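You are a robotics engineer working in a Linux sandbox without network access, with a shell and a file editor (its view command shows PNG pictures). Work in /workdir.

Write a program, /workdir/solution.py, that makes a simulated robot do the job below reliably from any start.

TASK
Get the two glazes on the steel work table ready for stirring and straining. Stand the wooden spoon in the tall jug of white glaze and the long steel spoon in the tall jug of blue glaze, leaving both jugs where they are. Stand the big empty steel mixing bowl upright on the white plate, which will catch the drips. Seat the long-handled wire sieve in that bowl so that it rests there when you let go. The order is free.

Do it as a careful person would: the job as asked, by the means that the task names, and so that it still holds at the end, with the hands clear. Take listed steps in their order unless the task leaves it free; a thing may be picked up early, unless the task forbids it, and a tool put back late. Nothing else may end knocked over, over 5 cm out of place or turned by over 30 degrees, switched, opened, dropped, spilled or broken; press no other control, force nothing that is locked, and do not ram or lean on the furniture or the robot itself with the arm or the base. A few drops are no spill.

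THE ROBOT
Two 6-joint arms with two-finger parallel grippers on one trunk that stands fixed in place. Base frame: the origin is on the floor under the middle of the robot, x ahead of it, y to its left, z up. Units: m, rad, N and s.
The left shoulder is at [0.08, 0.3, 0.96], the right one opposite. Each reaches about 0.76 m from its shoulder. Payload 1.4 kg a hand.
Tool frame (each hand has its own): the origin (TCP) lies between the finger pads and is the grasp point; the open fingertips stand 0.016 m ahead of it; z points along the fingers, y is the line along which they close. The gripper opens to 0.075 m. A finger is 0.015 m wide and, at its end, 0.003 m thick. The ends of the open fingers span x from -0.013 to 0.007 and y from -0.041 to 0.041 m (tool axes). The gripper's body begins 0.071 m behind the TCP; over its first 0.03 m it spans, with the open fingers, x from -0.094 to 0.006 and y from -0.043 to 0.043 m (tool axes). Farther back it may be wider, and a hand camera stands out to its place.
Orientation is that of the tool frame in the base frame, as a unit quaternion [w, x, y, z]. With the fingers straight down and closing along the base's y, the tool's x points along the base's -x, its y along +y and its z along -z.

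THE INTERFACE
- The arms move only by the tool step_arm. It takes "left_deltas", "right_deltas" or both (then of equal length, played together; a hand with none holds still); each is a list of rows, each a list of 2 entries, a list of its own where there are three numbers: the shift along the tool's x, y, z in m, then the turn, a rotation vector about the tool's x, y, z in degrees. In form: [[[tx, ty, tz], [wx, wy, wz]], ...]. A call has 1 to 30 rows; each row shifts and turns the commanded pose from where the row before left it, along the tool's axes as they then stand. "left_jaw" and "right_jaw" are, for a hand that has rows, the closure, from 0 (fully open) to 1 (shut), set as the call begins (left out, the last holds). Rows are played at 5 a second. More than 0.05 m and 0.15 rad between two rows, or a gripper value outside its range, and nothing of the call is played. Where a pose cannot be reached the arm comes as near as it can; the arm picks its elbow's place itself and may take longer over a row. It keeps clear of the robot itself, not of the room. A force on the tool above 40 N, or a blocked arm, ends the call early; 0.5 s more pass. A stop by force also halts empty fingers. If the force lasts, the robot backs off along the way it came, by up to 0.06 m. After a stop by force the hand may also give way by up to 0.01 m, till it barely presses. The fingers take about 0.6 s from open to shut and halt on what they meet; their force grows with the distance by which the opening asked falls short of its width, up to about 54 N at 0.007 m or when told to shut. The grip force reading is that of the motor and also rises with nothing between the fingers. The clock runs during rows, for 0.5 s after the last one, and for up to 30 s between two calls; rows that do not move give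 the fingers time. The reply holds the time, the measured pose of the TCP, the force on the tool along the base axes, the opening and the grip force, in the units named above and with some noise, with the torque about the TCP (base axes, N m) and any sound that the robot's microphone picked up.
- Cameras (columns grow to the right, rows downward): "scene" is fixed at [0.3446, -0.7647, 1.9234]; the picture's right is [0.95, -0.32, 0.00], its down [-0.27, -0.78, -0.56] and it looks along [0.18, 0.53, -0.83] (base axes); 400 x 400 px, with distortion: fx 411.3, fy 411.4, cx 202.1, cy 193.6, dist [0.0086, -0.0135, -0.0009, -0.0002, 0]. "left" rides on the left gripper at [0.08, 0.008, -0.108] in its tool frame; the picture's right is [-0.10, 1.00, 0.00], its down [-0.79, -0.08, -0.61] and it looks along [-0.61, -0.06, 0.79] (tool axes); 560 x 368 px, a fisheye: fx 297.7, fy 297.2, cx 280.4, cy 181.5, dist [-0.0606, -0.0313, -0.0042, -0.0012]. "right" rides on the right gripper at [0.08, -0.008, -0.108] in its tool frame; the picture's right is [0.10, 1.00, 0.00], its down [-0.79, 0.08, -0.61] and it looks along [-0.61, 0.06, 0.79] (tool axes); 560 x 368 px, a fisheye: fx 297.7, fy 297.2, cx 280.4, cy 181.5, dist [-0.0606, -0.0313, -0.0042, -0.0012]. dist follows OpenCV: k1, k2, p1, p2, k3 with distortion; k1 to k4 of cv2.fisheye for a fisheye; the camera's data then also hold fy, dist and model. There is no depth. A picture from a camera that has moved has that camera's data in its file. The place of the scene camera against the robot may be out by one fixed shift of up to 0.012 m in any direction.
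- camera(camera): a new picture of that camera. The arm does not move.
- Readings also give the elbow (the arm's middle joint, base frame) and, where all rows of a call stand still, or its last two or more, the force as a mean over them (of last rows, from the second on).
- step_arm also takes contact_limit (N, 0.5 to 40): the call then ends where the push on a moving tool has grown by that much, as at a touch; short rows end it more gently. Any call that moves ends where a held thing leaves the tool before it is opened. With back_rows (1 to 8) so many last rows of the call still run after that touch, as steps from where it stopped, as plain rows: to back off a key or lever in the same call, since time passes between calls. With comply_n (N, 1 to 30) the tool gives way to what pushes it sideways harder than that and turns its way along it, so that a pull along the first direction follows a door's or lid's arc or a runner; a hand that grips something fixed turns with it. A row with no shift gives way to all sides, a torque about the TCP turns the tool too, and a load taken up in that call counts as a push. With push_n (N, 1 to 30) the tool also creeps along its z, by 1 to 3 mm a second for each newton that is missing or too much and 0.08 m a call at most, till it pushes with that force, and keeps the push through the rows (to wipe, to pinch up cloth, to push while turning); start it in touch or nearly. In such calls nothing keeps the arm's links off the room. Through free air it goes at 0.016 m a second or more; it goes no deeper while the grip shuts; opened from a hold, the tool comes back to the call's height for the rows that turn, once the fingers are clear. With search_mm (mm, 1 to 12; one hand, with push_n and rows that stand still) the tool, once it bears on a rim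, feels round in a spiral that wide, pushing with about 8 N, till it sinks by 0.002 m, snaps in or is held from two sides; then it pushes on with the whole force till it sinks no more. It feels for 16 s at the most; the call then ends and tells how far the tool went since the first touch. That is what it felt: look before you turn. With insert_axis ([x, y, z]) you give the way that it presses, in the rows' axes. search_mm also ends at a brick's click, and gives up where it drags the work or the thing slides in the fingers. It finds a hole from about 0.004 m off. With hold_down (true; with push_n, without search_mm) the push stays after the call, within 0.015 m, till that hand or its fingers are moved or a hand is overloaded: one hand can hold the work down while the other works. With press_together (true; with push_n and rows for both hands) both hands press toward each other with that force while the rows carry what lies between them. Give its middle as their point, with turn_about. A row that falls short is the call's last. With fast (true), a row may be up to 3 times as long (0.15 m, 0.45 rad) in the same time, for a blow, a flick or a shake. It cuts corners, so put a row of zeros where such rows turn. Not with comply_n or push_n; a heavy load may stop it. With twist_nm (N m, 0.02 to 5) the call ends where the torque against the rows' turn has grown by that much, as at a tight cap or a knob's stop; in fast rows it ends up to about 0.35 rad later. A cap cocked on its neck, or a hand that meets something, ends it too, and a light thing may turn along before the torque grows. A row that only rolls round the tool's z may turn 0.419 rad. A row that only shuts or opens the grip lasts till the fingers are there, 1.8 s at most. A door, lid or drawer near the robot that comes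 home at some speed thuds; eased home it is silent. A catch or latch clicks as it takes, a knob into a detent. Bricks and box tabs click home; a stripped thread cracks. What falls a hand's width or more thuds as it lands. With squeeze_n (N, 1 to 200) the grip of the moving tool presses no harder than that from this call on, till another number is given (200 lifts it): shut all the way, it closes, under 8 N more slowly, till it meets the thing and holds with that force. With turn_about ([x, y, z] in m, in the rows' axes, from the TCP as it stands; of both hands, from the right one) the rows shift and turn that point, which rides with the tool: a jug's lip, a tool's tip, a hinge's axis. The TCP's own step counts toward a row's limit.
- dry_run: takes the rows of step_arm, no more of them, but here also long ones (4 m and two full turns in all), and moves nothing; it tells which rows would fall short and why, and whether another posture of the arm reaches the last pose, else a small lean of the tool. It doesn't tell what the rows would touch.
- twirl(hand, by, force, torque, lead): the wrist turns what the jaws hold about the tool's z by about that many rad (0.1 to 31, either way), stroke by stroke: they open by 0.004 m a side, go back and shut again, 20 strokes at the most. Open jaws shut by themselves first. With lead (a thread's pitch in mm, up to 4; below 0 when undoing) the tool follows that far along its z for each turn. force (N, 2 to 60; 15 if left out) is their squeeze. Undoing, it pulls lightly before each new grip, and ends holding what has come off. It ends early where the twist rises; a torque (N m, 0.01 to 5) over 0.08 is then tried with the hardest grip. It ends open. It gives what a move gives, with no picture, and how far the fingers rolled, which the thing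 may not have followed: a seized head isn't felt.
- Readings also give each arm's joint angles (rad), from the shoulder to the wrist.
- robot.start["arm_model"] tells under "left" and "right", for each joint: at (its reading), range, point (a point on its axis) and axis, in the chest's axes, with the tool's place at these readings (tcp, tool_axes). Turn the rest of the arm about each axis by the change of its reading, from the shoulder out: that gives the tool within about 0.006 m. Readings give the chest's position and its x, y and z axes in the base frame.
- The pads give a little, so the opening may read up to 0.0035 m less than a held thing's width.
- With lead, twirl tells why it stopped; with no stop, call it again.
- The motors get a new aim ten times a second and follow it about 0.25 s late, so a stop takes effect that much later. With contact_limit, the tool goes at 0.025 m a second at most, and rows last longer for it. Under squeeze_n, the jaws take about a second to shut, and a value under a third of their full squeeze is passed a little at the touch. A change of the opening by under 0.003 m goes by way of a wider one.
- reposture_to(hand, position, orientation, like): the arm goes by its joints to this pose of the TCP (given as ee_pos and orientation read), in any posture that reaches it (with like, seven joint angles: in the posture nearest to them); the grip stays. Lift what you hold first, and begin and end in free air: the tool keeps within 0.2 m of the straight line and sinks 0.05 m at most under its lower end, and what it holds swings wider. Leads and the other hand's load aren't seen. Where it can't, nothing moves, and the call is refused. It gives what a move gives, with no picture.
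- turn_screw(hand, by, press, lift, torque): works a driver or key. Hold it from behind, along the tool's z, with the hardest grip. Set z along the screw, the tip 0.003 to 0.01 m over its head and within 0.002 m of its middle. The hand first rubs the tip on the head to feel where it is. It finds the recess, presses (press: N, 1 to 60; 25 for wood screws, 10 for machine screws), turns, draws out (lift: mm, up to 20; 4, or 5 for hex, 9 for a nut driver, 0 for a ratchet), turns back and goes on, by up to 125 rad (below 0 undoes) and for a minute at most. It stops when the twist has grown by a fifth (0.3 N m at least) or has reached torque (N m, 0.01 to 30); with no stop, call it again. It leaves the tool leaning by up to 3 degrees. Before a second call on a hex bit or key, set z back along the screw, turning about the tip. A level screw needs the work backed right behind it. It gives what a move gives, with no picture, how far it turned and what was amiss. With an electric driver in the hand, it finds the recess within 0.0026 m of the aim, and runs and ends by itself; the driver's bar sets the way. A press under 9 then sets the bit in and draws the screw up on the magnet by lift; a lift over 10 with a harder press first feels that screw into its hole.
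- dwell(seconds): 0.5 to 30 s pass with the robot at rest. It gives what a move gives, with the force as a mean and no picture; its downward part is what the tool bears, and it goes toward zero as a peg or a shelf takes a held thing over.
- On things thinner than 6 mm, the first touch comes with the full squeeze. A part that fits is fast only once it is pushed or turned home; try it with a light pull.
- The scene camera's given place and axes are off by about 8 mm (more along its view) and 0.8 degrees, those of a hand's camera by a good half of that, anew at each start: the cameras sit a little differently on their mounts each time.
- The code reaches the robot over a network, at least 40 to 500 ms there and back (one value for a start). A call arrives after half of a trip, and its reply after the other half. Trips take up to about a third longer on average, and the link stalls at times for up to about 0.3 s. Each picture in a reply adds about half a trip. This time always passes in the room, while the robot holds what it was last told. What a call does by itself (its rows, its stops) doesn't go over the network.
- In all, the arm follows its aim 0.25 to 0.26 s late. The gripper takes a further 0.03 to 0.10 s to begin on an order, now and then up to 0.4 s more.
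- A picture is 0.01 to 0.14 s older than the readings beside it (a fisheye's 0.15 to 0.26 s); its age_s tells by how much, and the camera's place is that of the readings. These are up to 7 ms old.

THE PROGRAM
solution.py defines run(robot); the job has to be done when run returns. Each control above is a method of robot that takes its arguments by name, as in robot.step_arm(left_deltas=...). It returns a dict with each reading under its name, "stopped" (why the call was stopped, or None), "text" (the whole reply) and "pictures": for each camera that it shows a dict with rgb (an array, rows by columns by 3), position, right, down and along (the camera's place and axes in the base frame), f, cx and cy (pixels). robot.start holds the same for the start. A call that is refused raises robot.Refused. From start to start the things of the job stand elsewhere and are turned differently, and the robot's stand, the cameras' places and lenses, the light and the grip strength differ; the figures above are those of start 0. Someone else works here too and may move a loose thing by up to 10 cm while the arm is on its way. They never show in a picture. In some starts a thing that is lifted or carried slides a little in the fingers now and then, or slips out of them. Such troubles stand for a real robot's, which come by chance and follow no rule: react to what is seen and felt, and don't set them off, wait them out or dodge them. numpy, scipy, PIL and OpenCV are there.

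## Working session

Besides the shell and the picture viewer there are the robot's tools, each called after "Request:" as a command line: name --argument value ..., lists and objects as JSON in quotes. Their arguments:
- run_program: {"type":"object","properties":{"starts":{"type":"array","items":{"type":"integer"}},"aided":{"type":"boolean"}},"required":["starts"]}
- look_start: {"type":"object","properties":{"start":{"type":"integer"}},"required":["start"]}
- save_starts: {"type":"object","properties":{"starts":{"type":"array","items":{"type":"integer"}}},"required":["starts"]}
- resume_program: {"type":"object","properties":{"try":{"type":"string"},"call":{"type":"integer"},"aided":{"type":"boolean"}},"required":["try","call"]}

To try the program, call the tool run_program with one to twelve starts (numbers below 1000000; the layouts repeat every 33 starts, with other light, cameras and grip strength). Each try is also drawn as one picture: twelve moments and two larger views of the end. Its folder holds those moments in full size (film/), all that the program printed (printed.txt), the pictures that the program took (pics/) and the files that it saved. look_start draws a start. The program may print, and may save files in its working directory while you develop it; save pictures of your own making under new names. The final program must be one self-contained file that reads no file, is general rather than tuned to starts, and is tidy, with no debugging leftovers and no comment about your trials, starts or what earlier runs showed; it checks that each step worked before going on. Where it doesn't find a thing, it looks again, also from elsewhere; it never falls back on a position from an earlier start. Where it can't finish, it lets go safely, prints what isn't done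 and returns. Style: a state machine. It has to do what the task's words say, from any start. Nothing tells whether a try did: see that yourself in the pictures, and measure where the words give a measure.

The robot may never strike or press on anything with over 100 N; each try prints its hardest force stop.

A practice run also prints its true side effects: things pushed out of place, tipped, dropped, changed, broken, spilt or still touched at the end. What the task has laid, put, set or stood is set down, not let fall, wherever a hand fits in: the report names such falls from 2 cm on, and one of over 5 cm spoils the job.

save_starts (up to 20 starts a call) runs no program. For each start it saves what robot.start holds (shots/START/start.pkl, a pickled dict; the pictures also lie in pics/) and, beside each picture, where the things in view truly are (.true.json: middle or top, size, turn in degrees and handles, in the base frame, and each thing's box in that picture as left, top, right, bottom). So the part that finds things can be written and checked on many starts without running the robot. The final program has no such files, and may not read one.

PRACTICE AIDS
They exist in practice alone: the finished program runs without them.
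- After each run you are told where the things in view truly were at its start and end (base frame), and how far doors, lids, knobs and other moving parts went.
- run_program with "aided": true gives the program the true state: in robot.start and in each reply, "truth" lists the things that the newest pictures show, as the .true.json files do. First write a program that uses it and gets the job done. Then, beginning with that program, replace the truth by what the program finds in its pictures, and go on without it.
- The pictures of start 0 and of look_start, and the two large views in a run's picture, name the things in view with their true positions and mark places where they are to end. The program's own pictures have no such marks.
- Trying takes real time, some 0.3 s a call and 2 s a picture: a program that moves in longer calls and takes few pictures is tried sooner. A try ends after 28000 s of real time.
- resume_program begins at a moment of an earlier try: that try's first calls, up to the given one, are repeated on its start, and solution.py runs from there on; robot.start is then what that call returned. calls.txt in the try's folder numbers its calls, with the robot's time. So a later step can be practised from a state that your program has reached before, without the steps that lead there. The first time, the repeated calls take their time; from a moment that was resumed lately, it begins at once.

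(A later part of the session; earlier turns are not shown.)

```bash
cd /workdir/dev && cat vis.py eyes.py
```

```text
def hand_parts(opening):
    """Corners of the convex parts of the gripper, in the tool frame."""
    half = opening / 2
    finger = np.vstack([box_corners((-0.006, 0.007), (half, half + 0.003), (0.016,)),
                        box_corners((-0.060, 0.007), (half, half + 0.024), (-0.055,)),
                        box_corners((-0.094, 0.007), (half, half + 0.024), (-0.075,))])
    return [finger, finger * [1, -1, 1], box_corners((-0.094, 0.006), (-0.043, 0.043), (-0.105, -0.068))]


EDGE, WARM, BUSY = 0, 2, 3


def cue_field(rgb, free):
    """Per pixel: the edge's direction (as a doubled angle), warmth of colour, fine detail, and whether it counts."""
    smooth = cv2.GaussianBlur(rgb.astype(np.float32), (0, 0), 0.9)
    sharp = smooth - cv2.GaussianBlur(smooth, (0, 0), 5.0)
    gx, gy = (cv2.Sobel(sharp, cv2.CV_32F, *d, scale=1 / 8) for d in ((1, 0), (0, 1)))
    xx, yy, xy = (gx * gx).mean(2), (gy * gy).mean(2), (gx * gy).mean(2)
    contrast = cv2.GaussianBlur(xx + yy, (0, 0), 2.5) + 2.0
    light = np.log(smooth + 20)
    detail = light.mean(2) - cv2.GaussianBlur(light.mean(2), (0, 0), 2.0)
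    detail = np.sqrt(cv2.GaussianBlur(detail * detail, (0, 0), 1.5))
    return np.dstack([(yy - xx) / contrast, -2 * xy / contrast, 2.5 * (light[..., 0] - light[..., 2]),
                      2.5 * detail / (detail + 0.04), np.ones_like(xx)]) * free[..., None]


CELLS = np.dstack([*np.meshgrid(np.arange(0.2, 0.95, 0.002), np.arange(-0.9, 0.9, 0.002)), np.full((900, 375), TABLE)])


class View:
    """One picture, with the lens and the camera's pose."""

    def __init__(self, picture):
        self.rgb, self.frame = np.asarray(picture["rgb"]), camera_pose(picture)
        self.focal = np.array([picture["f"], picture.get("fy", picture["f"])])
        self.centre = np.array([picture["cx"], picture["cy"]])
        self.dist = np.array(picture.get("dist", np.zeros(5)), float)
        self.fisheye = picture.get("model") == "fisheye"
        self.free = np.zeros(self.rgb.shape[:2], np.uint8)
        self.free[3:-3, 3:-3] = 1
        if self.fisheye:
            rows, columns = np.indices(self.free.shape)
            self.free[np.hypot(columns - self.centre[0], rows - self.centre[1]) > 0.92 * self.focal[0]] = 0
        self.fields = {}

    def lens(self, local):
        x, y, z, k = local[..., 0], local[..., 1], local[..., 2], self.dist
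        if self.fisheye:
            radius = np.hypot(x, y) + 1e-9
            angle = np.arctan2(radius, z)
            scale = angle * self.squeeze(angle) / radius
            flat = np.stack([x * scale, y * scale], -1)
        else:
            x, y = x / np.maximum(z, 1e-3), y / np.maximum(z, 1e-3)
            r2 = np.minimum(x * x + y * y, 1.5)
            scale = 1 + r2 * (k[0] + r2 * (k[1] + r2 * k[4]))
            flat = np.stack([x * scale + 2 * k[2] * x * y + k[3] * (r2 + 2 * x * x),
                             y * scale + 2 * k[3] * x * y + k[2] * (r2 + 2 * y * y)], -1)
        return flat * self.focal + self.centre

    def squeeze(self, angle):
        a2, k = np.minimum(angle, 1.15) ** 2, self.dist
        return 1 + a2 * (k[0] + a2 * (k[1] + a2 * (k[2] + a2 * k[3])))

    def project(self, points):
        return self.lens((points - self.frame[:3, 3]) @ self.frame[:3, :3])

    def rays(self, pixels):
        """Unit rays of a fisheye's pixels, in the camera's axes."""
        flat = (np.asarray(pixels, float) - self.centre) / self.focal
        radius = np.linalg.norm(flat, axis=-1, keepdims=True) + 1e-9
        angle = radius
        for _ in range(15):
            angle = radius / self.squeeze(angle)
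        return np.concatenate([flat * np.sin(angle) / radius, np.cos(angle)], -1)

    def without(self, parts, margin=2):
        """The view less what these convex parts hide."""
        hidden, view = np.zeros_like(self.free), copy.copy(self)
        for corners in parts:
            if (corners.mean(0) - self.frame[:3, 3]) @ self.frame[:3, 2] > 0:
                if len(corners) < 30:
                    corners = np.vstack([(corners[:, None] * t + corners * (1 - t)).reshape(-1, 3) for t in (0.25, 0.5)])
                cv2.fillConvexPoly(hidden, cv2.convexHull(np.int32(np.clip(self.project(corners), -3000, 3000))), 1)
        view.free, view.fields = self.free & ~cv2.dilate(hidden, np.ones((2 * margin + 1,) * 2, np.uint8)), {}
        return view

    def shows(self, points):
        """The share of these points that is in view."""
        return self.sample(self.free, self.project(points)).mean()

    def sample(self, image, pixels):
        flat = np.clip(pixels, -50, 3000).astype(np.float32).reshape(-1, pixels.shape[-2], 2)
        return cv2.remap(image, flat, None, cv2.INTER_LINEAR).reshape(*pixels.shape[:-1], -1)

    def support(self, probes, frames, blur):
        """For each frame and probe: how well the picture bears the probe out, and how far it is in view."""
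        if blur not in self.fields:
            self.fields[blur] = cv2.GaussianBlur(cue_field(self.rgb, self.free), (0, 0), blur)
        local, cue = np.linalg.inv(self.frame) @ frames, probes[:, 7]
        first, last = apply(local, probes[:, :3]), apply(local, probes[:, 3:6])
        a, b = self.lens(first), self.lens(last)
        dx, dy = np.moveaxis(unit(b - a), -1, 0)
        side = np.stack([-dy, dx], -1) * (2 * self.focal[0] * probes[:, 6] / np.linalg.norm(first + last, axis=-1))[..., None]
        edge = (cue == EDGE)[:, None]
        one = self.sample(self.fields[blur], np.where(edge, (a + b) / 2 + side, a))
        two = self.sample(self.fields[blur], np.where(edge, (a + b) / 2 - side, b))
        both, step = (one + two) / 2, one * two[..., 4:] - two * one[..., 4:]
        weight = np.minimum(np.linalg.norm(b - a, axis=-1) / 3, 1)
        agree = np.select([cue == EDGE, cue == WARM], [both[..., 0] * (dx * dx - dy * dy) + both[..., 1] * 2 * dx * dy,
                                                      np.tanh(step[..., WARM])], step[..., BUSY])
        return agree * weight, np.where(cue == EDGE, both[..., 4], one[..., 4] * two[..., 4]) * weight

    def from_above(self, height):
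        """The cues over the table's top, as if all in the picture lay at this height."""
        if ("above", height) not in self.fields:
            pixels = self.project(CELLS + height * UP)
            free = self.sample(self.free, pixels)[..., 0] & (np.linalg.norm(np.gradient(pixels, axis=0), axis=-1) > 0.4)
            field = cue_field(self.sample(cv2.GaussianBlur(self.rgb, (0, 0), 0.6), pixels), free)
            self.fields["above", height] = cv2.GaussianBlur(field, (0, 0), 1.8)[::2, ::2].copy()
        return self.fields["above", height]


def feature_matches(views):
    """Rays to the same features in pairs of views: (view a, view b, ray a, ray b)."""
    sift, found = cv2.SIFT_create(contrastThreshold=0.015), []
    for view in views:
        points, codes = sift.detectAndCompute(cv2.cvtColor(view.rgb, cv2.COLOR_RGB2GRAY), view.free)
        found.append((view.rays([p.pt for p in points]), np.sqrt(codes / codes.sum(1, keepdims=True))))
    out = []
    for a, b in itertools.combinations(range(len(views)), 2):
        (rays_a, codes_a), (rays_b, codes_b) = found[a], found[b]
        gap = 1 - codes_a @ codes_b.T
        best, two = gap.argmin(1), np.partition(gap, 1, axis=1)
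        good = (two[:, 0] < 0.64 * two[:, 1]) & (gap.argmin(0)[best] == np.arange(len(best)))
        out += [(a, b, rays_a[i], rays_b[best[i]]) for i in np.flatnonzero(good)]
    return [np.array(column) for column in zip(*out)]


def epipolar_errors(frames, matches):
    """By what angle the two rays of each match miss one another."""
    a, b, rays_a, rays_b = matches
    rays_a = np.einsum("nij,nj->ni", frames[a, :3, :3], rays_a)
    rays_b = np.einsum("nij,nj->ni", frames[b, :3, :3], rays_b)
    base = unit(frames[b, :3, 3] - frames[a, :3, 3])
    across_a, across_b = np.cross(base, rays_a), np.cross(base, rays_b)
    return dot(across_a, rays_b) / np.sqrt(dot(across_a, across_a) + dot(across_b, across_b) + 1e-4)


def robust_fit(errors, start, spread, scales):
    """Gauss-Newton with a prior round zero and outliers weighted down."""
    x = np.array(start, float)
    for scale in np.repeat(scales, 3):
        now = errors(x)
        weight = 1 / (1 + (now / scale) ** 2) / scale
        slope = np.array([(errors(x + 1e-3 * step) - now) / 1e-3 for step in np.diag(spread)]).T * weight[:, None]
        x -= spread * np.linalg.solve(slope.T @ slope + np.eye(len(x)), slope.T @ (now * weight) + x / spread)
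    return x


SURE = {BOWL: 0.45, BLUE: 0.28, PLATE: 0.52, SIEVE: 0.34, WHITE: 0.17, WOODEN: 0.53, STEEL: 0.62}
PLAUSIBLE = {BOWL: 0.4, SIEVE: 0.28, WOODEN: 0.48, STEEL: 0.45}
SURE_ASLANT = {WOODEN: 0.36, STEEL: 0.34, SIEVE: 0.42, BOWL: 0.45}


class Eyes:
    """Takes pictures and keeps the room in step with what they show."""

    def __init__(self, robot, arms, room):
        self.robot, self.arms, self.room = robot, arms, room
        self.correction = np.eye(4)

    def look(self, arm=None):
        """A new view from this arm's camera, or else from the scene camera."""
        camera = arm.hand if arm else "scene"
        picture = self.robot.camera(camera=camera)["pictures"][camera]
        view = arm.view(picture) if arm else View(picture)
        if not arm:
            view.frame = view.frame @ self.correction
        return view.without([part for other in self.arms if other is not arm for part in other.outline()])

    def watch(self):
        """Views from the scene camera and from the arms that are parked."""
        return [self.look(arm) for arm in (None, *self.arms) if not arm or arm.is_parked()]

    def align(self):
        """Finds how the scene camera truly sits, from the things already found. Returns its view."""
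        view, parts = self.look(), []
        for name, frame in self.room.things.items():
            probes = LOOKS[name].probes
            parts.append(np.hstack([apply(frame, probes[:, :3]), apply(frame, probes[:, 3:6]), probes[:, 6:]]))
        looks, vary = Looks(parts), nudged(view.frame)
        pitch, yaw = grid(*[np.arange(-3, 3.1, 0.3)] * 2)
        guesses = looks.best_few([view], vary(np.eye(4))(np.column_stack([np.zeros((len(yaw), 3)), pitch, yaw, 0 * yaw])))
        spread = (0.006, 0.006, 0.012, 0.3, 0.3, 0.8)
        errors = np.array([looks.refine([view], vary(guess), spread, (3.0, 1.5, 1.5)) for guess in guesses])
        self.correction = np.linalg.inv(errors[looks.match([view], errors, 1.5).argmax()] @ view.frame) @ view.frame
        view.frame, view.fields = view.frame @ self.correction, {}
        return view

    def unhidden(self, views, name):
        """The views less the other things that are tall enough to hide this one."""
        parts = [apply(frame, SHAPES[other].balls[:, :3]) for other, frame in self.room.things.items()
                 if other != name and SHAPES[other].top > SHAPES[name].top - 0.01 and other not in self.room.doubtful]
        return [view.without(parts) for view in views]

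    def vacant(self, cells, radius, skip=()):
        """Where on the table the middle of something of this radius can be."""
        free = np.min([np.linalg.norm((cells - arm.base)[..., :2], axis=-1) for arm in self.arms], 0) < 0.76
        for name, frame in self.room.things.items():
            if name not in skip and name not in LENGTH and name not in self.room.doubtful:
                free &= np.linalg.norm(cells[..., :2] - frame[:2, 3], axis=-1) > SHAPES[name].wall[-1, 0] + radius - 0.03
        return free

    def search(self, name, views, within=np.inf):
        """Seeks the thing on the table, this near to where it was last."""
        looks, views, room = LOOKS[name], self.unhidden(views, name), self.room
        last = room.things.get(name, np.eye(4))
        radius = 0.0 if name in LENGTH else SHAPES[name].wall[-1, 0]
        partners = [name, TARGET.get(name), *(other for other in TARGET if TARGET[other] == name)]

        def allowed(cells):
            return self.vacant(cells, radius, partners) & (np.linalg.norm(cells[..., :2] - last[:2, 3], axis=-1) < within)

        yaws = np.arange(0, 360, 5.0) if name in (SIEVE, WOODEN, STEEL) else [0.0]
        places = [room.resting(name, place) for place in looks.likely_places(views, yaws, 8, allowed)]
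        frame, belief = looks.best_fit(views, places, on_table, (0.006, 0.006, 3))
        expected = np.linalg.norm(apply(frame - last, looks.probes[:, :3]), axis=1).max() < 0.06
        found = belief > SURE[name] * (0.75 if expected else 1.0)
        if name in (BOWL, SIEVE) and name in room.things and belief < 0.55:
            aslant, more = self.aslant(name, views, places[:5])
            if more > max(SURE_ASLANT[name], 1.15 * belief) and (aslant[2, 2] < 0.98 or not found):
                frame, found = aslant, True
            if name == SIEVE:
                overhanging, more = self.overhanging(views)
                if more > 0.52:
                    frame, found = overhanging, True
        if not found:
            return False
        if name in (WHITE, BLUE):
            frames = frame @ turned(2, np.arange(0, 360, 5.0))
            frame = frames[JUG_HANDLE.belief(views, frames).argmax()]
        room.place(name, frame)
        return True

    def aslant(self, name, views, places):
        """The best frame with the rim near one of these places, for a leaning bowl or a sieve tipped onto its handle."""
        looks, rim = LOOKS[name], moved(0, 0, SHAPES[name].wall[-1, 1] - 0.004)
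        x, y, yaw, tilt = grid(*[(-0.012, 0.0, 0.012)] * 2, np.arange(0, 360, 20.0 if name == BOWL else 5.0), (12.0, 21.0, 30.0))
        leanings = moved(x, y, 0.0005 * tilt) @ rim @ turned(2, yaw) @ turned(1, tilt) @ np.linalg.inv(rim)
        frames = np.vstack([shifted(leanings, place[:3, 3]) for place in places])
        frames = frames[frames[:, 0, 3] < self.room.front() + (0.35 if name == BOWL else 0.25)]
        if not len(frames):
            return None, 0.0
        return looks.best_fit(views, looks.best_few(views, frames, 4),
                              lambda frame: nudged(frame @ rim)(frame), (0.008, 0.008, 0.008, 5, 5, 3))

    def overhanging(self, views):
        """The best frame for the sieve lying on its side at the table's edge, where little more than its rim shows."""
        x, y, yaw = grid(self.room.front() + np.arange(-0.042, 0.04, 0.012),
                         self.room.things[SIEVE][1, 3] + np.arange(-0.24, 0.25, 0.012), np.arange(110, 251, 7.0))
        frames = moved(x, y, TABLE + 0.087) @ turned(2, yaw) @ turned(1, 70.0) @ np.linalg.inv(SIEVE_RIM)
        return RIM_LOOKS.best_fit(views, RIM_LOOKS.best_few(views, frames, 4),
                                  lambda frame: nudged(frame @ SIEVE_RIM)(frame), (0.008, 0.008, 0.008, 4, 6, 0.1))

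    def search_bottles(self, views):
        places = BOTTLE_LOOKS.likely_places(views, [0.0], 10, lambda cells: self.vacant(cells, 0.07))
        frames = np.array([BOTTLE_LOOKS.refine(views, on_table(place), (0.005, 0.005, 1)) for place in places])
        self.room.bottles = list(frames[BOTTLE_LOOKS.belief(views, frames) > 0.38])

    def recheck(self, name, views, near=False):
        """The thing's frame, or None if the views show that it has been moved. near: they are sure to show it."""
        views, last = self.unhidden(views, name), self.room.things[name]
        looks = RIM_LOOKS if overhangs(name, last) else LOOKS[name]
        x, y = grid(*[np.arange(-0.108, 0.11, 0.006)] * 2)
        frames = np.array([looks.refine(views, on_table(frame), (0.006, 0.006, 2 if name in TARGET else 0.1))
                           for frame in (last, *looks.best_few(views, moved(x, y, 0) @ last, 2))])
        match, elsewhere = looks.match(views, frames, 1.5), np.linalg.norm((frames - last)[:, :3, 3], axis=1) > 0.02
        rivals = elsewhere & (match > 1.15 * match[0] + 0.05) & (near | (looks.belief(views, frames) > 0.27))
        return None if rivals.any() or (near and looks.plausibility(views, frames[0]) < PLAUSIBLE[name]) else frames[0]

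    def sighted(self, name, view, grasp):
        """The thing's frame, set sideways to where this hand's view has it. That takes out what is amiss in the hand's pose."""
        last = self.room.things[name]
        looks, vary = RIM_LOOKS if overhangs(name, last) else LOOKS[name], nudged(last @ grasp)
        x, y, z = grid(np.arange(-0.018, 0.019, 0.006), np.arange(-0.027, 0.028, 0.003), np.arange(-0.012, 0.013, 0.006))
        frame = looks.best_fit([view], looks.best_few([view], vary(last)(np.column_stack([x, y, z, 0 * x, 0 * x, 0 * x]))),
                               vary, (0.004, 0.003, 0.004, 2, 2, 2))[0]
        agree, seen = looks.evidence([view], frame[None], 1.5).sum((1, 2))
        aside = (np.linalg.inv(last @ grasp) @ frame @ grasp)[1, 3]
        return shifted(last, aside * (last @ grasp)[:3, 1]) if agree > 0.35 * seen + 2 else last

    def held(self, arm, name, grasp, views):
        """The grasp as it is now, or None if the views don't show the thing in the hand."""
        looks, tool, pinch = HELD_LOOKS[name], arm.tool(), moved(*grasp[:3, 3])
        frame = tool @ np.linalg.inv(grasp)
        if name not in LENGTH:
            x, y, yaw = grid(*[np.arange(-27, 28, 3.0)] * 2, (-6.0, 0.0, 6.0))
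            frames = frame @ pinch @ turned(0, x) @ turned(1, y) @ turned(2, yaw) @ np.linalg.inv(pinch)
        else:
            on_edge = name == STEEL and arm.reading("opening") < 0.006 and abs(grasp[1, 1]) > 0.7
            slide, pivot, roll = grid(np.arange(-0.09, 0.05, 0.01), np.arange(-45, 46, 2.5), (-90.0, 90.0) if on_edge else (0.0,))
            frames = tool @ turned(1, pivot) @ np.linalg.inv(grasp) @ pinch @ turned(0, roll) @ np.linalg.inv(pinch)
            frames = frames @ moved(slide, 0, 0)
            frame = looks.best_few(views, frames[(slide ** 2 < 1e-6) & (pivot == 0)], 1)[0]
        frame, belief = looks.best_fit(views, [frame, *looks.best_few(views, frames)], nudged(tool),
                                       (0.006, 0.005, 0.006, 3, 3, 3), 1.2)
        return np.linalg.inv(frame) @ tool if belief > 0.17 else None

    def standing(self, name, views):
        """Seeks this spoon in its jug."""
        looks, jug = STANDING_LOOKS[name], self.room.things[TARGET[name]]
        around, foot, roll = grid(np.arange(0, 360, 8.0), (-0.04, -0.02, 0.0, 0.02), np.arange(0, 180, 45.0))
        frames = (jug @ turned(2, around) @ moved(foot, 0, 0.008) @ turned(1, 90 + np.degrees((0.058 - foot) / 0.2))
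                  @ turned(0, roll) @ moved(-LENGTH[name] / 2, 0, -0.008))
        frame, belief = looks.best_fit(views, looks.best_few(views, frames, 4),
                                       lambda frame: nudged(frame @ moved(-0.07, 0, 0.008))(frame),
                                       (0.002, 0.005, 0.005, 25, 3, 3))
        if belief > SURE_ASLANT[name]:
            self.room.place(name, frame)

    def seated(self, views):
        """Seeks the sieve in the bowl."""
        looks, bowl = LOOKS[SIEVE], self.room.things[BOWL]
        yaw, out, up = grid(np.arange(0, 360, 3.0), (-0.008, 0.0, 0.008), (-0.005, 0.003, 0.011))
        frames = bowl @ turned(2, yaw) @ moved(out, 0, up) @ SEAT
        frame, belief = looks.best_fit(views, looks.best_few(views, frames, 4),
                                       lambda frame: nudged(frame @ moved(0, 0, 0.08))(frame), (0.008, 0.008, 0.008, 6, 4, 3))
        if belief > SURE_ASLANT[SIEVE]:
            self.room.place(SIEVE, frame)

    def check(self, name, views):
        """Seeks the thing where the task wants it, in views of that place. It stays doubtful if it isn't seen."""
        self.room.doubtful.add(name)
        if name in LENGTH:
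            jug = self.recheck(TARGET[name], views)
            if jug is None:
                self.search(TARGET[name], views, 0.15)
            else:
                self.room.place(TARGET[name], jug)
            self.standing(name, views)
        elif self.search(BOWL, views, 0.2) and name == SIEVE:
            self.seated(views)
```

```bash
cd /workdir/dev && cat arm.py plan.py
```

```text
class Setback(Exception):
    """A step did not go as planned."""


class Arm(Kinematics):
    """One arm. Postures are what the motors read; tool poses are where the hand truly is."""

    def __init__(self, robot, hand):
        super().__init__(robot.start, hand)
        self.robot, self.hand, self.reply, self.other = robot, hand, robot.start, None
        self.command, self.jaw = self.home, OPEN
        self.turn_error = np.zeros(4)
        self.mount = self.built_mount = np.linalg.inv(self.home) @ camera_pose(robot.start["pictures"][hand])
        self.load = np.zeros((0, 4))
        side = np.sign(self.base[1])
        self.parked = np.radians([57 * side, -4, 42, 85, -71 * side, 70 * side])

    def reading(self, name):
        return self.reply[f"{self.hand}_{name}"]

    def measured(self):
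        return pose(self.reading("ee_pos"), Rotation.from_quat(np.roll(self.reading("orientation"), -1)).as_matrix())

    def posture(self):
        return self.inverse(self.measured())[0]

    def tool_at(self, q):
        out, frame = heading(q[..., 0]), self.forward(q)
        lever = dot(frame[..., :3, 3] - 0.17 * frame[..., :3, 2] - self.joints(q)[..., 2, :], out)
        azimuth, pitch, swing, roll = self.turn_error
        axes = self.tool_axes(q[..., 0] + azimuth, np.pi - q[..., 1:4].sum(-1) + pitch - 0.12 * lever,
                              q[..., 4] + swing, q[..., 5] + roll)
        return pose(frame[..., :3, 3], axes)

    def tool(self):
        return self.tool_at(self.posture())

    def limbs(self):
        """The ends of the arm's links, from the shoulder to the back of the gripper."""
        return chain([*self.joints(self.posture()), apply(self.tool(), np.array([[-0.044, 0, -0.12]]))[0]])

    def outline(self):
        """Corners of the convex parts of the whole arm."""
        parts = hand_parts(self.reading("opening")) + [box_corners((0.0, 0.11), (-0.02, 0.02), (-0.135, -0.105))]
        cube = box_corners(*[(-0.033, 0.033)] * 3)
        return [apply(self.tool(), part) for part in parts] + [np.vstack([a + cube, b + cube]) for a, b in self.limbs()]

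    def rods(self):
        """The arm as an obstacle to the other one."""
        hand = apply(self.tool(), np.array([[0.07, 0, -0.12], [-0.044, 0, -0.1], [0, 0, -0.03]]))
        return Shape(rods=[(a, b, 0.06) for a, b in (*self.limbs(), *chain(hand))])

    def view(self, picture):
        view = View(picture)
        view.posture = self.inverse(view.frame @ np.linalg.inv(self.built_mount))[0]
        view = view.without([apply(self.forward(view.posture), part) for part in hand_parts(self.reading("opening"))], 12)
        view.frame = self.tool_at(view.posture) @ self.mount
        return view

    def calibrate(self, views):
        """Finds how wrist and camera truly sit, from what the views have in common."""
        matches, postures = feature_matches(views), np.array([view.posture for view in views])

        def cameras(x):
            self.turn_error, self.mount = x[:4], pose(x[4:7], rot(x[7:])) @ self.built_mount
            return self.tool_at(postures) @ self.mount

        spread = np.r_[np.radians([1, 3, 3, 3]), [0.004] * 3, [0.006] * 3]
        best = robust_fit(lambda x: epipolar_errors(cameras(x), matches), np.zeros(10), spread,
                          np.array([20, 12, 6, 3, 1.5, 1]) / 298)
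        for view, frame in zip(views, cameras(best)):
            view.frame = frame

    def solve(self, frames):
        """Postures that bring the hand to these poses, and their leeway."""
        q, slack = self.inverse(frames)
        for _ in range(2):
            read, true = self.forward(q), self.tool_at(q)
            axes = read[..., :3, :3] @ np.swapaxes(true[..., :3, :3], -1, -2) @ frames[..., :3, :3]
            q, slack = self.inverse(pose(frames[..., :3, 3] + read[..., :3, 3] - true[..., :3, 3], axes))
        return q, np.where(slack > 0, self.leeway(q), slack - 1)

    def leeway(self, q):
        """How far a posture is from the joints' ends, from the stretched arm and from the shoulder's axis."""
        radius = dot(self.joints(q)[..., 3, :] - self.base, heading(q[..., 0]))
        return np.min([np.minimum(q - self.low, self.high - q).min(-1), (q[..., 2] - 0.2) / 2, 5 * (radius - 0.04)], 0)

    def raised(self, q, height, elbow=0.0):
        """The posture after the shoulder, and for this share the elbow, have lifted the tool by about so much."""
        levers = dot(self.forward(q)[..., None, :3, 3] - self.joints(q)[..., :2, :], heading(q[..., :1]))
        return q - (height * np.array([1 - elbow, elbow]) / np.maximum(levers, 0.1)) @ np.eye(6)[1:3]

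    def balls(self, q, opening, load=None):
        """Centres and radii of the balls that make up hand, load and forearm."""
        local = np.vstack([hand_balls(opening), self.load if load is None else load])
        joints = self.joints(q)
        forearm = joints[..., 1:2, :] + np.linspace(0.4, 1, 4)[:, None] * (joints[..., 2:3, :] - joints[..., 1:2, :])
        return np.concatenate([apply(self.tool_at(q), local[:, :3]), forearm], -2), np.r_[local[:, 3], [0.04] * 4]

    def follow(self, postures, step=0.04, opening=None, rest=1, **options):
        """Moves through the postures, at most step metres a row. Returns why it stopped early, if it did."""
        corners = np.array([self.inverse(self.command)[0], *postures])
        fine = np.vstack([corners[:1]] + [np.linspace(a, b, 13)[1:] for a, b in chain(corners)])
        frames = self.forward(fine)
        moves = np.linalg.inv(frames[:-1]) @ frames[1:]
        effort = np.cumsum([0, *np.maximum(np.linalg.norm(moves[:, :3, 3], axis=1) / step,
                                           np.linalg.norm(rotvec(moves[:, :3, :3]), axis=1) / (3.2 * step))])
        pace = np.ones(int(effort[-1]) + 2)
        pace[[0, -1]] = 0.5
        marks = np.cumsum(pace) / pace.sum() * effort[-1]
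        frames = self.forward(np.column_stack([np.interp(marks, effort, joint) for joint in fine.T]))
        frames = np.array([self.command, *frames] + [frames[-1]] * rest)
        moves = np.linalg.inv(frames[:-1]) @ frames[1:]
        rows = np.stack([moves[:, :3, 3], np.degrees(rotvec(moves[:, :3, :3]))], 1).round(6).tolist()
        if opening is not None:
            self.jaw = opening
            options[f"{self.hand}_jaw"] = 1 - opening / OPEN
        for first in range(0, len(rows), 30):
            self.reply = self.robot.step_arm(**{f"{self.hand}_deltas": rows[first:first + 30]}, **options)
            short = next((key for key in self.reply if "out of reach" in key), None)
            if self.reply["stopped"] or short:
                self.command = self.measured()
                return self.reply["stopped"] or short
        self.command = frames[-1]
        return None

    def aimed(self):
        return self.inverse(self.command)[0]

    def is_parked(self):
        return abs(self.aimed() - self.parked).max() < 0.05

    def trimmed(self, q):
        """What to command so that the joints, trailing as they do now, come to rest at q."""
        lag = np.clip(self.aimed() - self.posture(), -0.16, 0.16)
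        return np.clip(q + lag, self.low + 0.01, self.high - 0.01)

    def settle(self, q, within=0.002):
        """Takes out what sag and friction have left between the hand and this posture."""
        for _ in range(3):
            miss = np.linalg.inv(self.forward(q)) @ self.measured()
            if np.linalg.norm(miss[:3, 3]) + 0.06 * np.linalg.norm(rotvec(miss[:3, :3])) < within:
                break
            self.follow([self.trimmed(q)], 0.008)

    def grip(self, opening):
        return self.follow([self.aimed()], opening=opening, rest=3)


def handle_grasps(places, heights, leans, tilts, backwards):
    """Pinches from above on a handle along x. The hand leans toward +x; its camera looks from +x unless backwards."""
    return moved(places, 0, heights) @ turned(0, tilts) @ turned(1, leans) @ turned(2, 180 * backwards) @ turned(0, 180.0)


@dataclasses.dataclass
class Handling:
    """The ways to hold a thing and to set it down, each with its cost."""

    grasps: np.ndarray
    grasp_costs: np.ndarray
    goals: np.ndarray
    goal_costs: np.ndarray
    opening: float
    release: float
    drop: float
    target: str = None
    elbow: float = 0.0
    retreat: np.ndarray = None

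    def hovering(self, arm, poses, height):
        """The postures so far before the hand gets to these poses to take hold: above them, or along the retreat."""
        if self.retreat is None:
            return arm.raised(arm.solve(poses)[0], height)
        return arm.solve(shifted(poses, height * self.retreat))[0]

    def raised(self, arm, q, height):
        """The posture on the way down to q that has the thing this much higher."""
        return arm.raised(q, height, self.elbow)

    def placings(self, arm, grasp):
        """For each goal, the posture and its cost."""
        postures, leeway = arm.solve(self.goals @ grasp)
        over = self.raised(arm, postures, self.drop + 0.03)
        return postures, self.goal_costs + cramp(np.minimum(leeway, arm.leeway(over)))


def rim_grasps(rim, radius, depth, arounds, slants):
    """Pinches on a round rim, slanted about the line along which the fingers close."""
    around, slant, side = grid(arounds, slants, (-90.0, 90.0))
    return (rim @ turned(2, around) @ moved(radius, 0, 0) @ turned(1, 12.0) @ moved(0, 0, -depth)
            @ turned(2, side) @ turned(1, slant) @ turned(0, 180.0)), around, slant


def bowl_handling(room, loose):
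    """Pinches on the rim. A goal short of the plate's middle is a last resort; the other arm then centres the bowl."""
    grasps, _, slant = rim_grasps(moved(0, 0, 0.125), 0.1245, 0.026, np.arange(0, 360, 10.0), np.arange(-15, 61, 7.5))
    short, yaw, x, y = grid((0.0, 0.03, 0.06), np.arange(0, 360, 5.0), *[np.arange(-12, 13, 4.0) if loose else (0.0,)] * 2)
    tilt = np.hypot(x, y)
    goals = (moved(0, -short, 0.005 + 0.001 * tilt + 0.3 * short) @ room.things[PLATE]
             @ turned(0, x) @ turned(1, y) @ turned(2, yaw))
    return Handling(grasps, (slant / 60) ** 2, goals, (tilt / 6) ** 2 + 300 * short, 0.05, 0.05, 0.11, PLATE)


def spoon_grasps(name, places, leans, backwards):
    """The steel handle is flat and sinks to the table at its end, so there both fingertips must be down."""
    place, lean, tilt, backwards = grid(places, leans, (-25, -20, -15, -10, -6, -3, 0, 3, 6, 10, 15, 20, 25.0), backwards)
    most = 15.0 if name == WOODEN else np.interp(place, (0.14, 0.16, 0.21, 0.23), (25, 15, 4, 2))
    grasps = handle_grasps(LENGTH[name] / 2 - place, 0.0, lean, tilt, backwards)
    tips = apply(grasps, box_corners((-0.013, 0.007), (-0.02, 0.02), (0.016,)))
    grasps[:, 2, 3] += 0.0015 - tips[..., 2].min(1)
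    return grasps[abs(tilt) <= most], ((lean / 40) ** 2 + 1.5 * (tilt / most) ** 2)[abs(tilt) <= most]


def spoon_handling(room, name, loose):
    places, best = {WOODEN: ((0.23, 0.24, 0.25, 0.26), 0.25), STEEL: ((0.21, 0.22, 0.23), 0.222)}[name]
    grasps, costs = spoon_grasps(name, places, np.arange(-15, 31, 5.0), (0,))
    costs += ((LENGTH[name] / 2 - grasps[:, 0, 3] - best) / 0.018) ** 2
    around, lean, out, above = grid(np.arange(0, 360, 10.0), np.arange(-5, 21, 5.0), (-0.015, 0.0, 0.015),
                                    (0.0, 0.008, 0.016) if loose else (0.0,))
    goals = (room.things[TARGET[name]] @ turned(2, around) @ moved(out, 0, 0.009 + above) @ turned(1, 90 + lean)
             @ moved(-LENGTH[name] / 2, 0, -0.008))
    return Handling(grasps, costs, goals, ((lean - 12) / 20) ** 2 + 60 * above, 0.036, 0.036, 0.235, TARGET[name], 0.5)


def sieve_grasps():
    """Pinches on the rim, clear of handle and ear."""
    grasps, around, slant = rim_grasps(SIEVE_RIM, 0.085, 0.015, np.r_[-130:-39:10.0, 40:131:10.0], np.arange(-30, 61, 7.5))
    return grasps, (slant / 60) ** 2 + (around / 120) ** 2


def sieve_handling(room, loose):
    """The handle is best kept along the table, where a slip does least harm."""
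    (grasps, grasp_costs), hand = sieve_grasps(), hand_balls(0.018)
    gaps = SHAPES[BOWL].distance(apply(SEAT @ grasps, hand[:, :3]).reshape(-1, 3), True).reshape(len(grasps), -1)
    grasp_costs += crowding((gaps - hand[:, 3]).min(1)) / 2
    yaw, aside, pitch, roll = grid(np.arange(0, 360, 10.0), (-0.01, 0.0, 0.01), *[(-8.0, 0.0, 8.0) if loose else (0.0,)] * 2)
    goals = (moved(*room.things[BOWL][:3, 3]) @ turned(2, yaw) @ moved(0, aside, 0.002 * np.maximum(pitch, 0)) @ SEAT
             @ SIEVE_RIM @ turned(0, roll) @ turned(1, pitch) @ np.linalg.inv(SIEVE_RIM))
    costs = 4 * np.cos(np.radians(yaw)) ** 2 + (pitch / 6) ** 2 + (roll / 6) ** 2
    return Handling(grasps, grasp_costs, goals, costs, 0.05, 0.018, 0.14, BOWL)


def handling(room, name, loose=False):
    """loose: with goals that allow for a thing that has shifted in the fingers."""
    if name in LENGTH:
        return spoon_handling(room, name, loose)
    return (bowl_handling if name == BOWL else sieve_handling)(room, loose)


def turning_handling(arm, room, name, way):
    """Ways to slide a spoon round on the table till the arm can take it up as way needs."""
    grasps, costs = spoon_grasps(name, np.arange(0.11, 0.22, 0.025), np.arange(-30, 31, 10.0), (0, 1))
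    shifts = np.arange(-0.12, 0.13, 0.04)
    now, balls = room.things[name], SHAPES[name].balls
    x, y, yaw = grid(shifts, shifts, np.arange(-105, 106, 15.0))
    part = np.linspace(0, 1, 9)[:, None]
    sweep = moved(part * x, part * y, 0) @ now @ turned(2, part * yaw)
    points = apply(sweep, balls[:, :3])
    gaps = room.clearance(points, balls[:, 3], skip=(name,)).min(-1)
    front = points[..., 0].min(-1)
    squeeze = np.maximum(np.minimum(gaps[0], 0.012) - gaps[1:].min(0), 0)
    free = (squeeze < 0.012) & (front[-1] >= np.minimum(front[0] - 0.005, room.front()))
    goals = sweep[-1, free]
    effort = crowding(gaps[-1, free] / 2) + (4 * np.hypot(x, y) + abs(yaw) / 300 + 400 * squeeze)[free]
    ahead = way.grasp_costs + [best_placing(arm, room, name, way, grasp)[0] for grasp in way.grasps]
    few = np.argsort(ahead)[:30]
    poses = goals[:, None] @ way.grasps[few]
    best = np.argsort(effort + (ahead[few] + cramp(arm.solve(poses)[1] - 0.1)).min(1))[:60]
    again = ahead[few] + picking_costs(arm, room, name, way, poses[best].reshape(-1, 4, 4), 0.1).reshape(-1, len(few))
    return Handling(grasps, costs, goals[best], effort[best] + again.min(1), way.opening, way.release, 0.06)


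def righting_handling(room):
    """Ways to stand the sieve on the table again."""
    rim = room.things[SIEVE] @ SIEVE_RIM
    goal = moved(rim[0, 3] + 0.02, rim[1, 3], TABLE) @ turned(2, np.degrees(bearing(rim[:3, 1])) - 90)
    return Handling(*sieve_grasps(), goal[None], np.zeros(1), 0.05, 0.018, 0.06, retreat=0.6 * rim[:3, 2])


def cramp(leeway):
    return np.where(leeway > 0.045, (np.maximum(0.25 - leeway, 0) / 0.17) ** 2, np.inf)


def crowding(gap):
    return np.where(gap > 0.002, (np.maximum(0.025 - gap, 0) / 0.012) ** 2, np.inf)


def held_balls(name, grasp):
    balls = SHAPES[name].balls
    return np.column_stack([apply(np.linalg.inv(grasp), balls[:, :3]), balls[:, 3]])


def best_placing(arm, room, name, way, grasp, like=None):
    """The cheapest way to set the thing down from this grasp: (cost, posture, goal). like: a posture to keep to."""
    (postures, costs), load = way.placings(arm, grasp), held_balls(name, grasp)
    if like is not None:
        costs += 4 * ((postures - like) ** 2).sum(1)

    def tightness(q):
        points, radii = arm.balls(q, way.release, load)
        gaps = room.clearance(points, radii, skip=(name,), hollow=(way.target,))
        if name not in LENGTH:
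            mine = slice(-4 - len(load), -4)
            gaps[:, mine] = room.clearance(points[:, mine], radii[mine], skip=(name, way.target, PLATE))
        return crowding(gaps.min(1))

    few, best = np.argsort(costs)[:120], (np.inf, None, None)
    least = costs[few] + tightness(postures[few])
    for bound, i in sorted(zip(least, few))[:20]:
        if bound >= best[0]:
            break
        cost = costs[i] + tightness(np.linspace(postures[i], way.raised(arm, postures[i], way.drop), int(way.drop / 0.025) + 2)).max()
        if cost < best[0]:
            best = (cost, postures[i], way.goals[i])
    return best


def picking_costs(arm, room, name, way, poses, spare=0.0):
    """What it costs the open hand to come down to each of these poses."""
    postures, leeway = arm.solve(poses)
    over = way.hovering(arm, poses, HOVER)
    costs = cramp(np.minimum(leeway - spare, arm.leeway(over)))
    usable = np.isfinite(costs)
    points, radii = arm.balls(np.linspace(postures[usable], over[usable], 4), way.opening)
    gaps = room.clearance(points, radii, skip=(name,)).min((0, 2))
    above = (points[0, :, :, 2] - radii - TABLE)[:, radii >= 0.005].min(1)
    costs[usable] += crowding(np.minimum(gaps, above + 0.01))
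    return costs


def best_grasp(arm, room, name, way):
    """The cheapest grasp from which the thing can also be set down: (cost, grasp)."""
    own = SHAPES[name].distance(apply(way.grasps, HAND_BODY[:, :3]).reshape(-1, 3), True)
    costs = way.grasp_costs + crowding((own.reshape(-1, len(HAND_BODY)) - HAND_BODY[:, 3]).min(1) + 0.005)
    costs += picking_costs(arm, room, name, way, room.things[name] @ way.grasps)
    grasps, costs = way.grasps[np.isfinite(costs)], costs[np.isfinite(costs)]
    least, best = costs + way.placings(arm, grasps[:, None])[1].min(1, initial=np.inf), (np.inf, None)
    for i in np.argsort(least)[:60]:
        if least[i] >= best[0] - 0.1:
            break
        cost = costs[i] + best_placing(arm, room, name, way, grasps[i])[0]
        if cost < best[0]:
            best = (cost, grasps[i])
    return best


def low_way(arm, room, grasp, goal):
    """Frames that set the sieve level, take it in from the edge and turn it toward the goal's heading, all near the table."""
    now = room.things[SIEVE]
    rim = (now @ SIEVE_RIM)[:3, 3]
    start, end = np.degrees([bearing(now[:3, 1]), bearing(goal[:3, 1])]) - 90
    x, y, yaw = grid(np.arange(0, 0.15, 0.02), (-0.03, 0.0, 0.03), np.linspace(0, (end - start + 180) % 360 - 180, 7))
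    part = np.linspace(0, 1, 9)[:, None]
    ways = moved(rim[0] + part * x, rim[1] + part * y, TABLE + SKIM) @ turned(2, start + part * yaw)
    postures, leeway = arm.solve(ways @ grasp)
    gaps = room.clearance(*arm.balls(postures, 0.01, held_balls(SIEVE, grasp)), skip=(SIEVE,)).min(-1)
    costs = (cramp(leeway.min(0) + 0.02) / 4 + crowding(gaps.min(0) + max(0.02 - gaps[0, 0], 0)) + 4 * ways[-1, :, 0, 0] ** 2
             + 20 * np.maximum(room.front() + 0.12 - ways[-1, :, 0, 3], 0) + 2 * np.hypot(x, y))
    if not np.isfinite(costs).any():
        return shifted(now, SKIM * UP)[None]
    righting = blend(shifted(now, SKIM * UP) @ SIEVE_RIM, ways[0, 0] @ SIEVE_RIM, np.linspace(0, 1, 5)) @ np.linalg.inv(SIEVE_RIM)
    return np.vstack([righting, ways[1:, costs.argmin()]])


def route(arm, room, goal, skip=(), level=None):
    """Postures from the present one to the goal, round what is in the way. level: a tool direction to keep upright."""
    t = np.linspace(0, 1, 25)[:, None]
    line = arm.posture() * (1 - t) + goal * t
    bumps = np.hstack([np.sin(np.pi * t) ** 0.7, np.sin(2 * np.pi * t)])
    rods = arm.other.rods()

    def paths(rows):
        return line + bumps @ rows.reshape(-1, 2, 6)

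    def gaps(q):
        points, radii = arm.balls(q, arm.jaw)
        beside = rods.distance(points[..., ::4, :].reshape(-1, 3), False).reshape(*q.shape[:-1], -1) - radii[::4]
        return np.minimum(np.minimum(room.clearance(points, radii, skip), points[..., 2] - radii - TABLE).min(-1), beside.min(-1))

    first, last = gaps(line[[0, -1]])
    widening = min(0.08 * np.linalg.norm(goal - line[0]), 0.1)
    wanted = np.minimum(0.04, np.minimum(first + widening * t, last + widening * (1 - t))[:, 0])

    def score(rows):
        q = paths(rows)
        cost = (np.maximum(wanted - gaps(q), 0) ** 2).sum(1) * 3000 + (np.maximum(0.07 - arm.leeway(q), 0) ** 2).sum(1) * 3000
        if level is not None:
            cost += 10 * np.maximum(0.9 - (arm.tool_at(q)[..., :3, :3] @ level)[..., 2], 0).mean(1)
        return -cost - 8 * (np.diff(q, axis=1) ** 2 * [3, 3, 2, 1, 1, 0.5]).sum((1, 2))

    def safe(q, margin):
        return (gaps(q) >= np.minimum(margin, wanted - 0.008)).all() and arm.leeway(q[1:]).min() > min(0.02, arm.leeway(q[0]))

    if safe(line, 0.04):
        return line[1:]
    for lift, rounds in ((0.3, 8), (0.7, 16)):
        best = paths(maximise(score, -lift * np.eye(12)[1], [0.2, 0.25, 0.25, 0.3, 0.2, 0.2] + [0.15] * 6, rounds, 72))[0]
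        if safe(best, 0.015):
            return best[1:]
    raise Setback("no free way for the arm")
```

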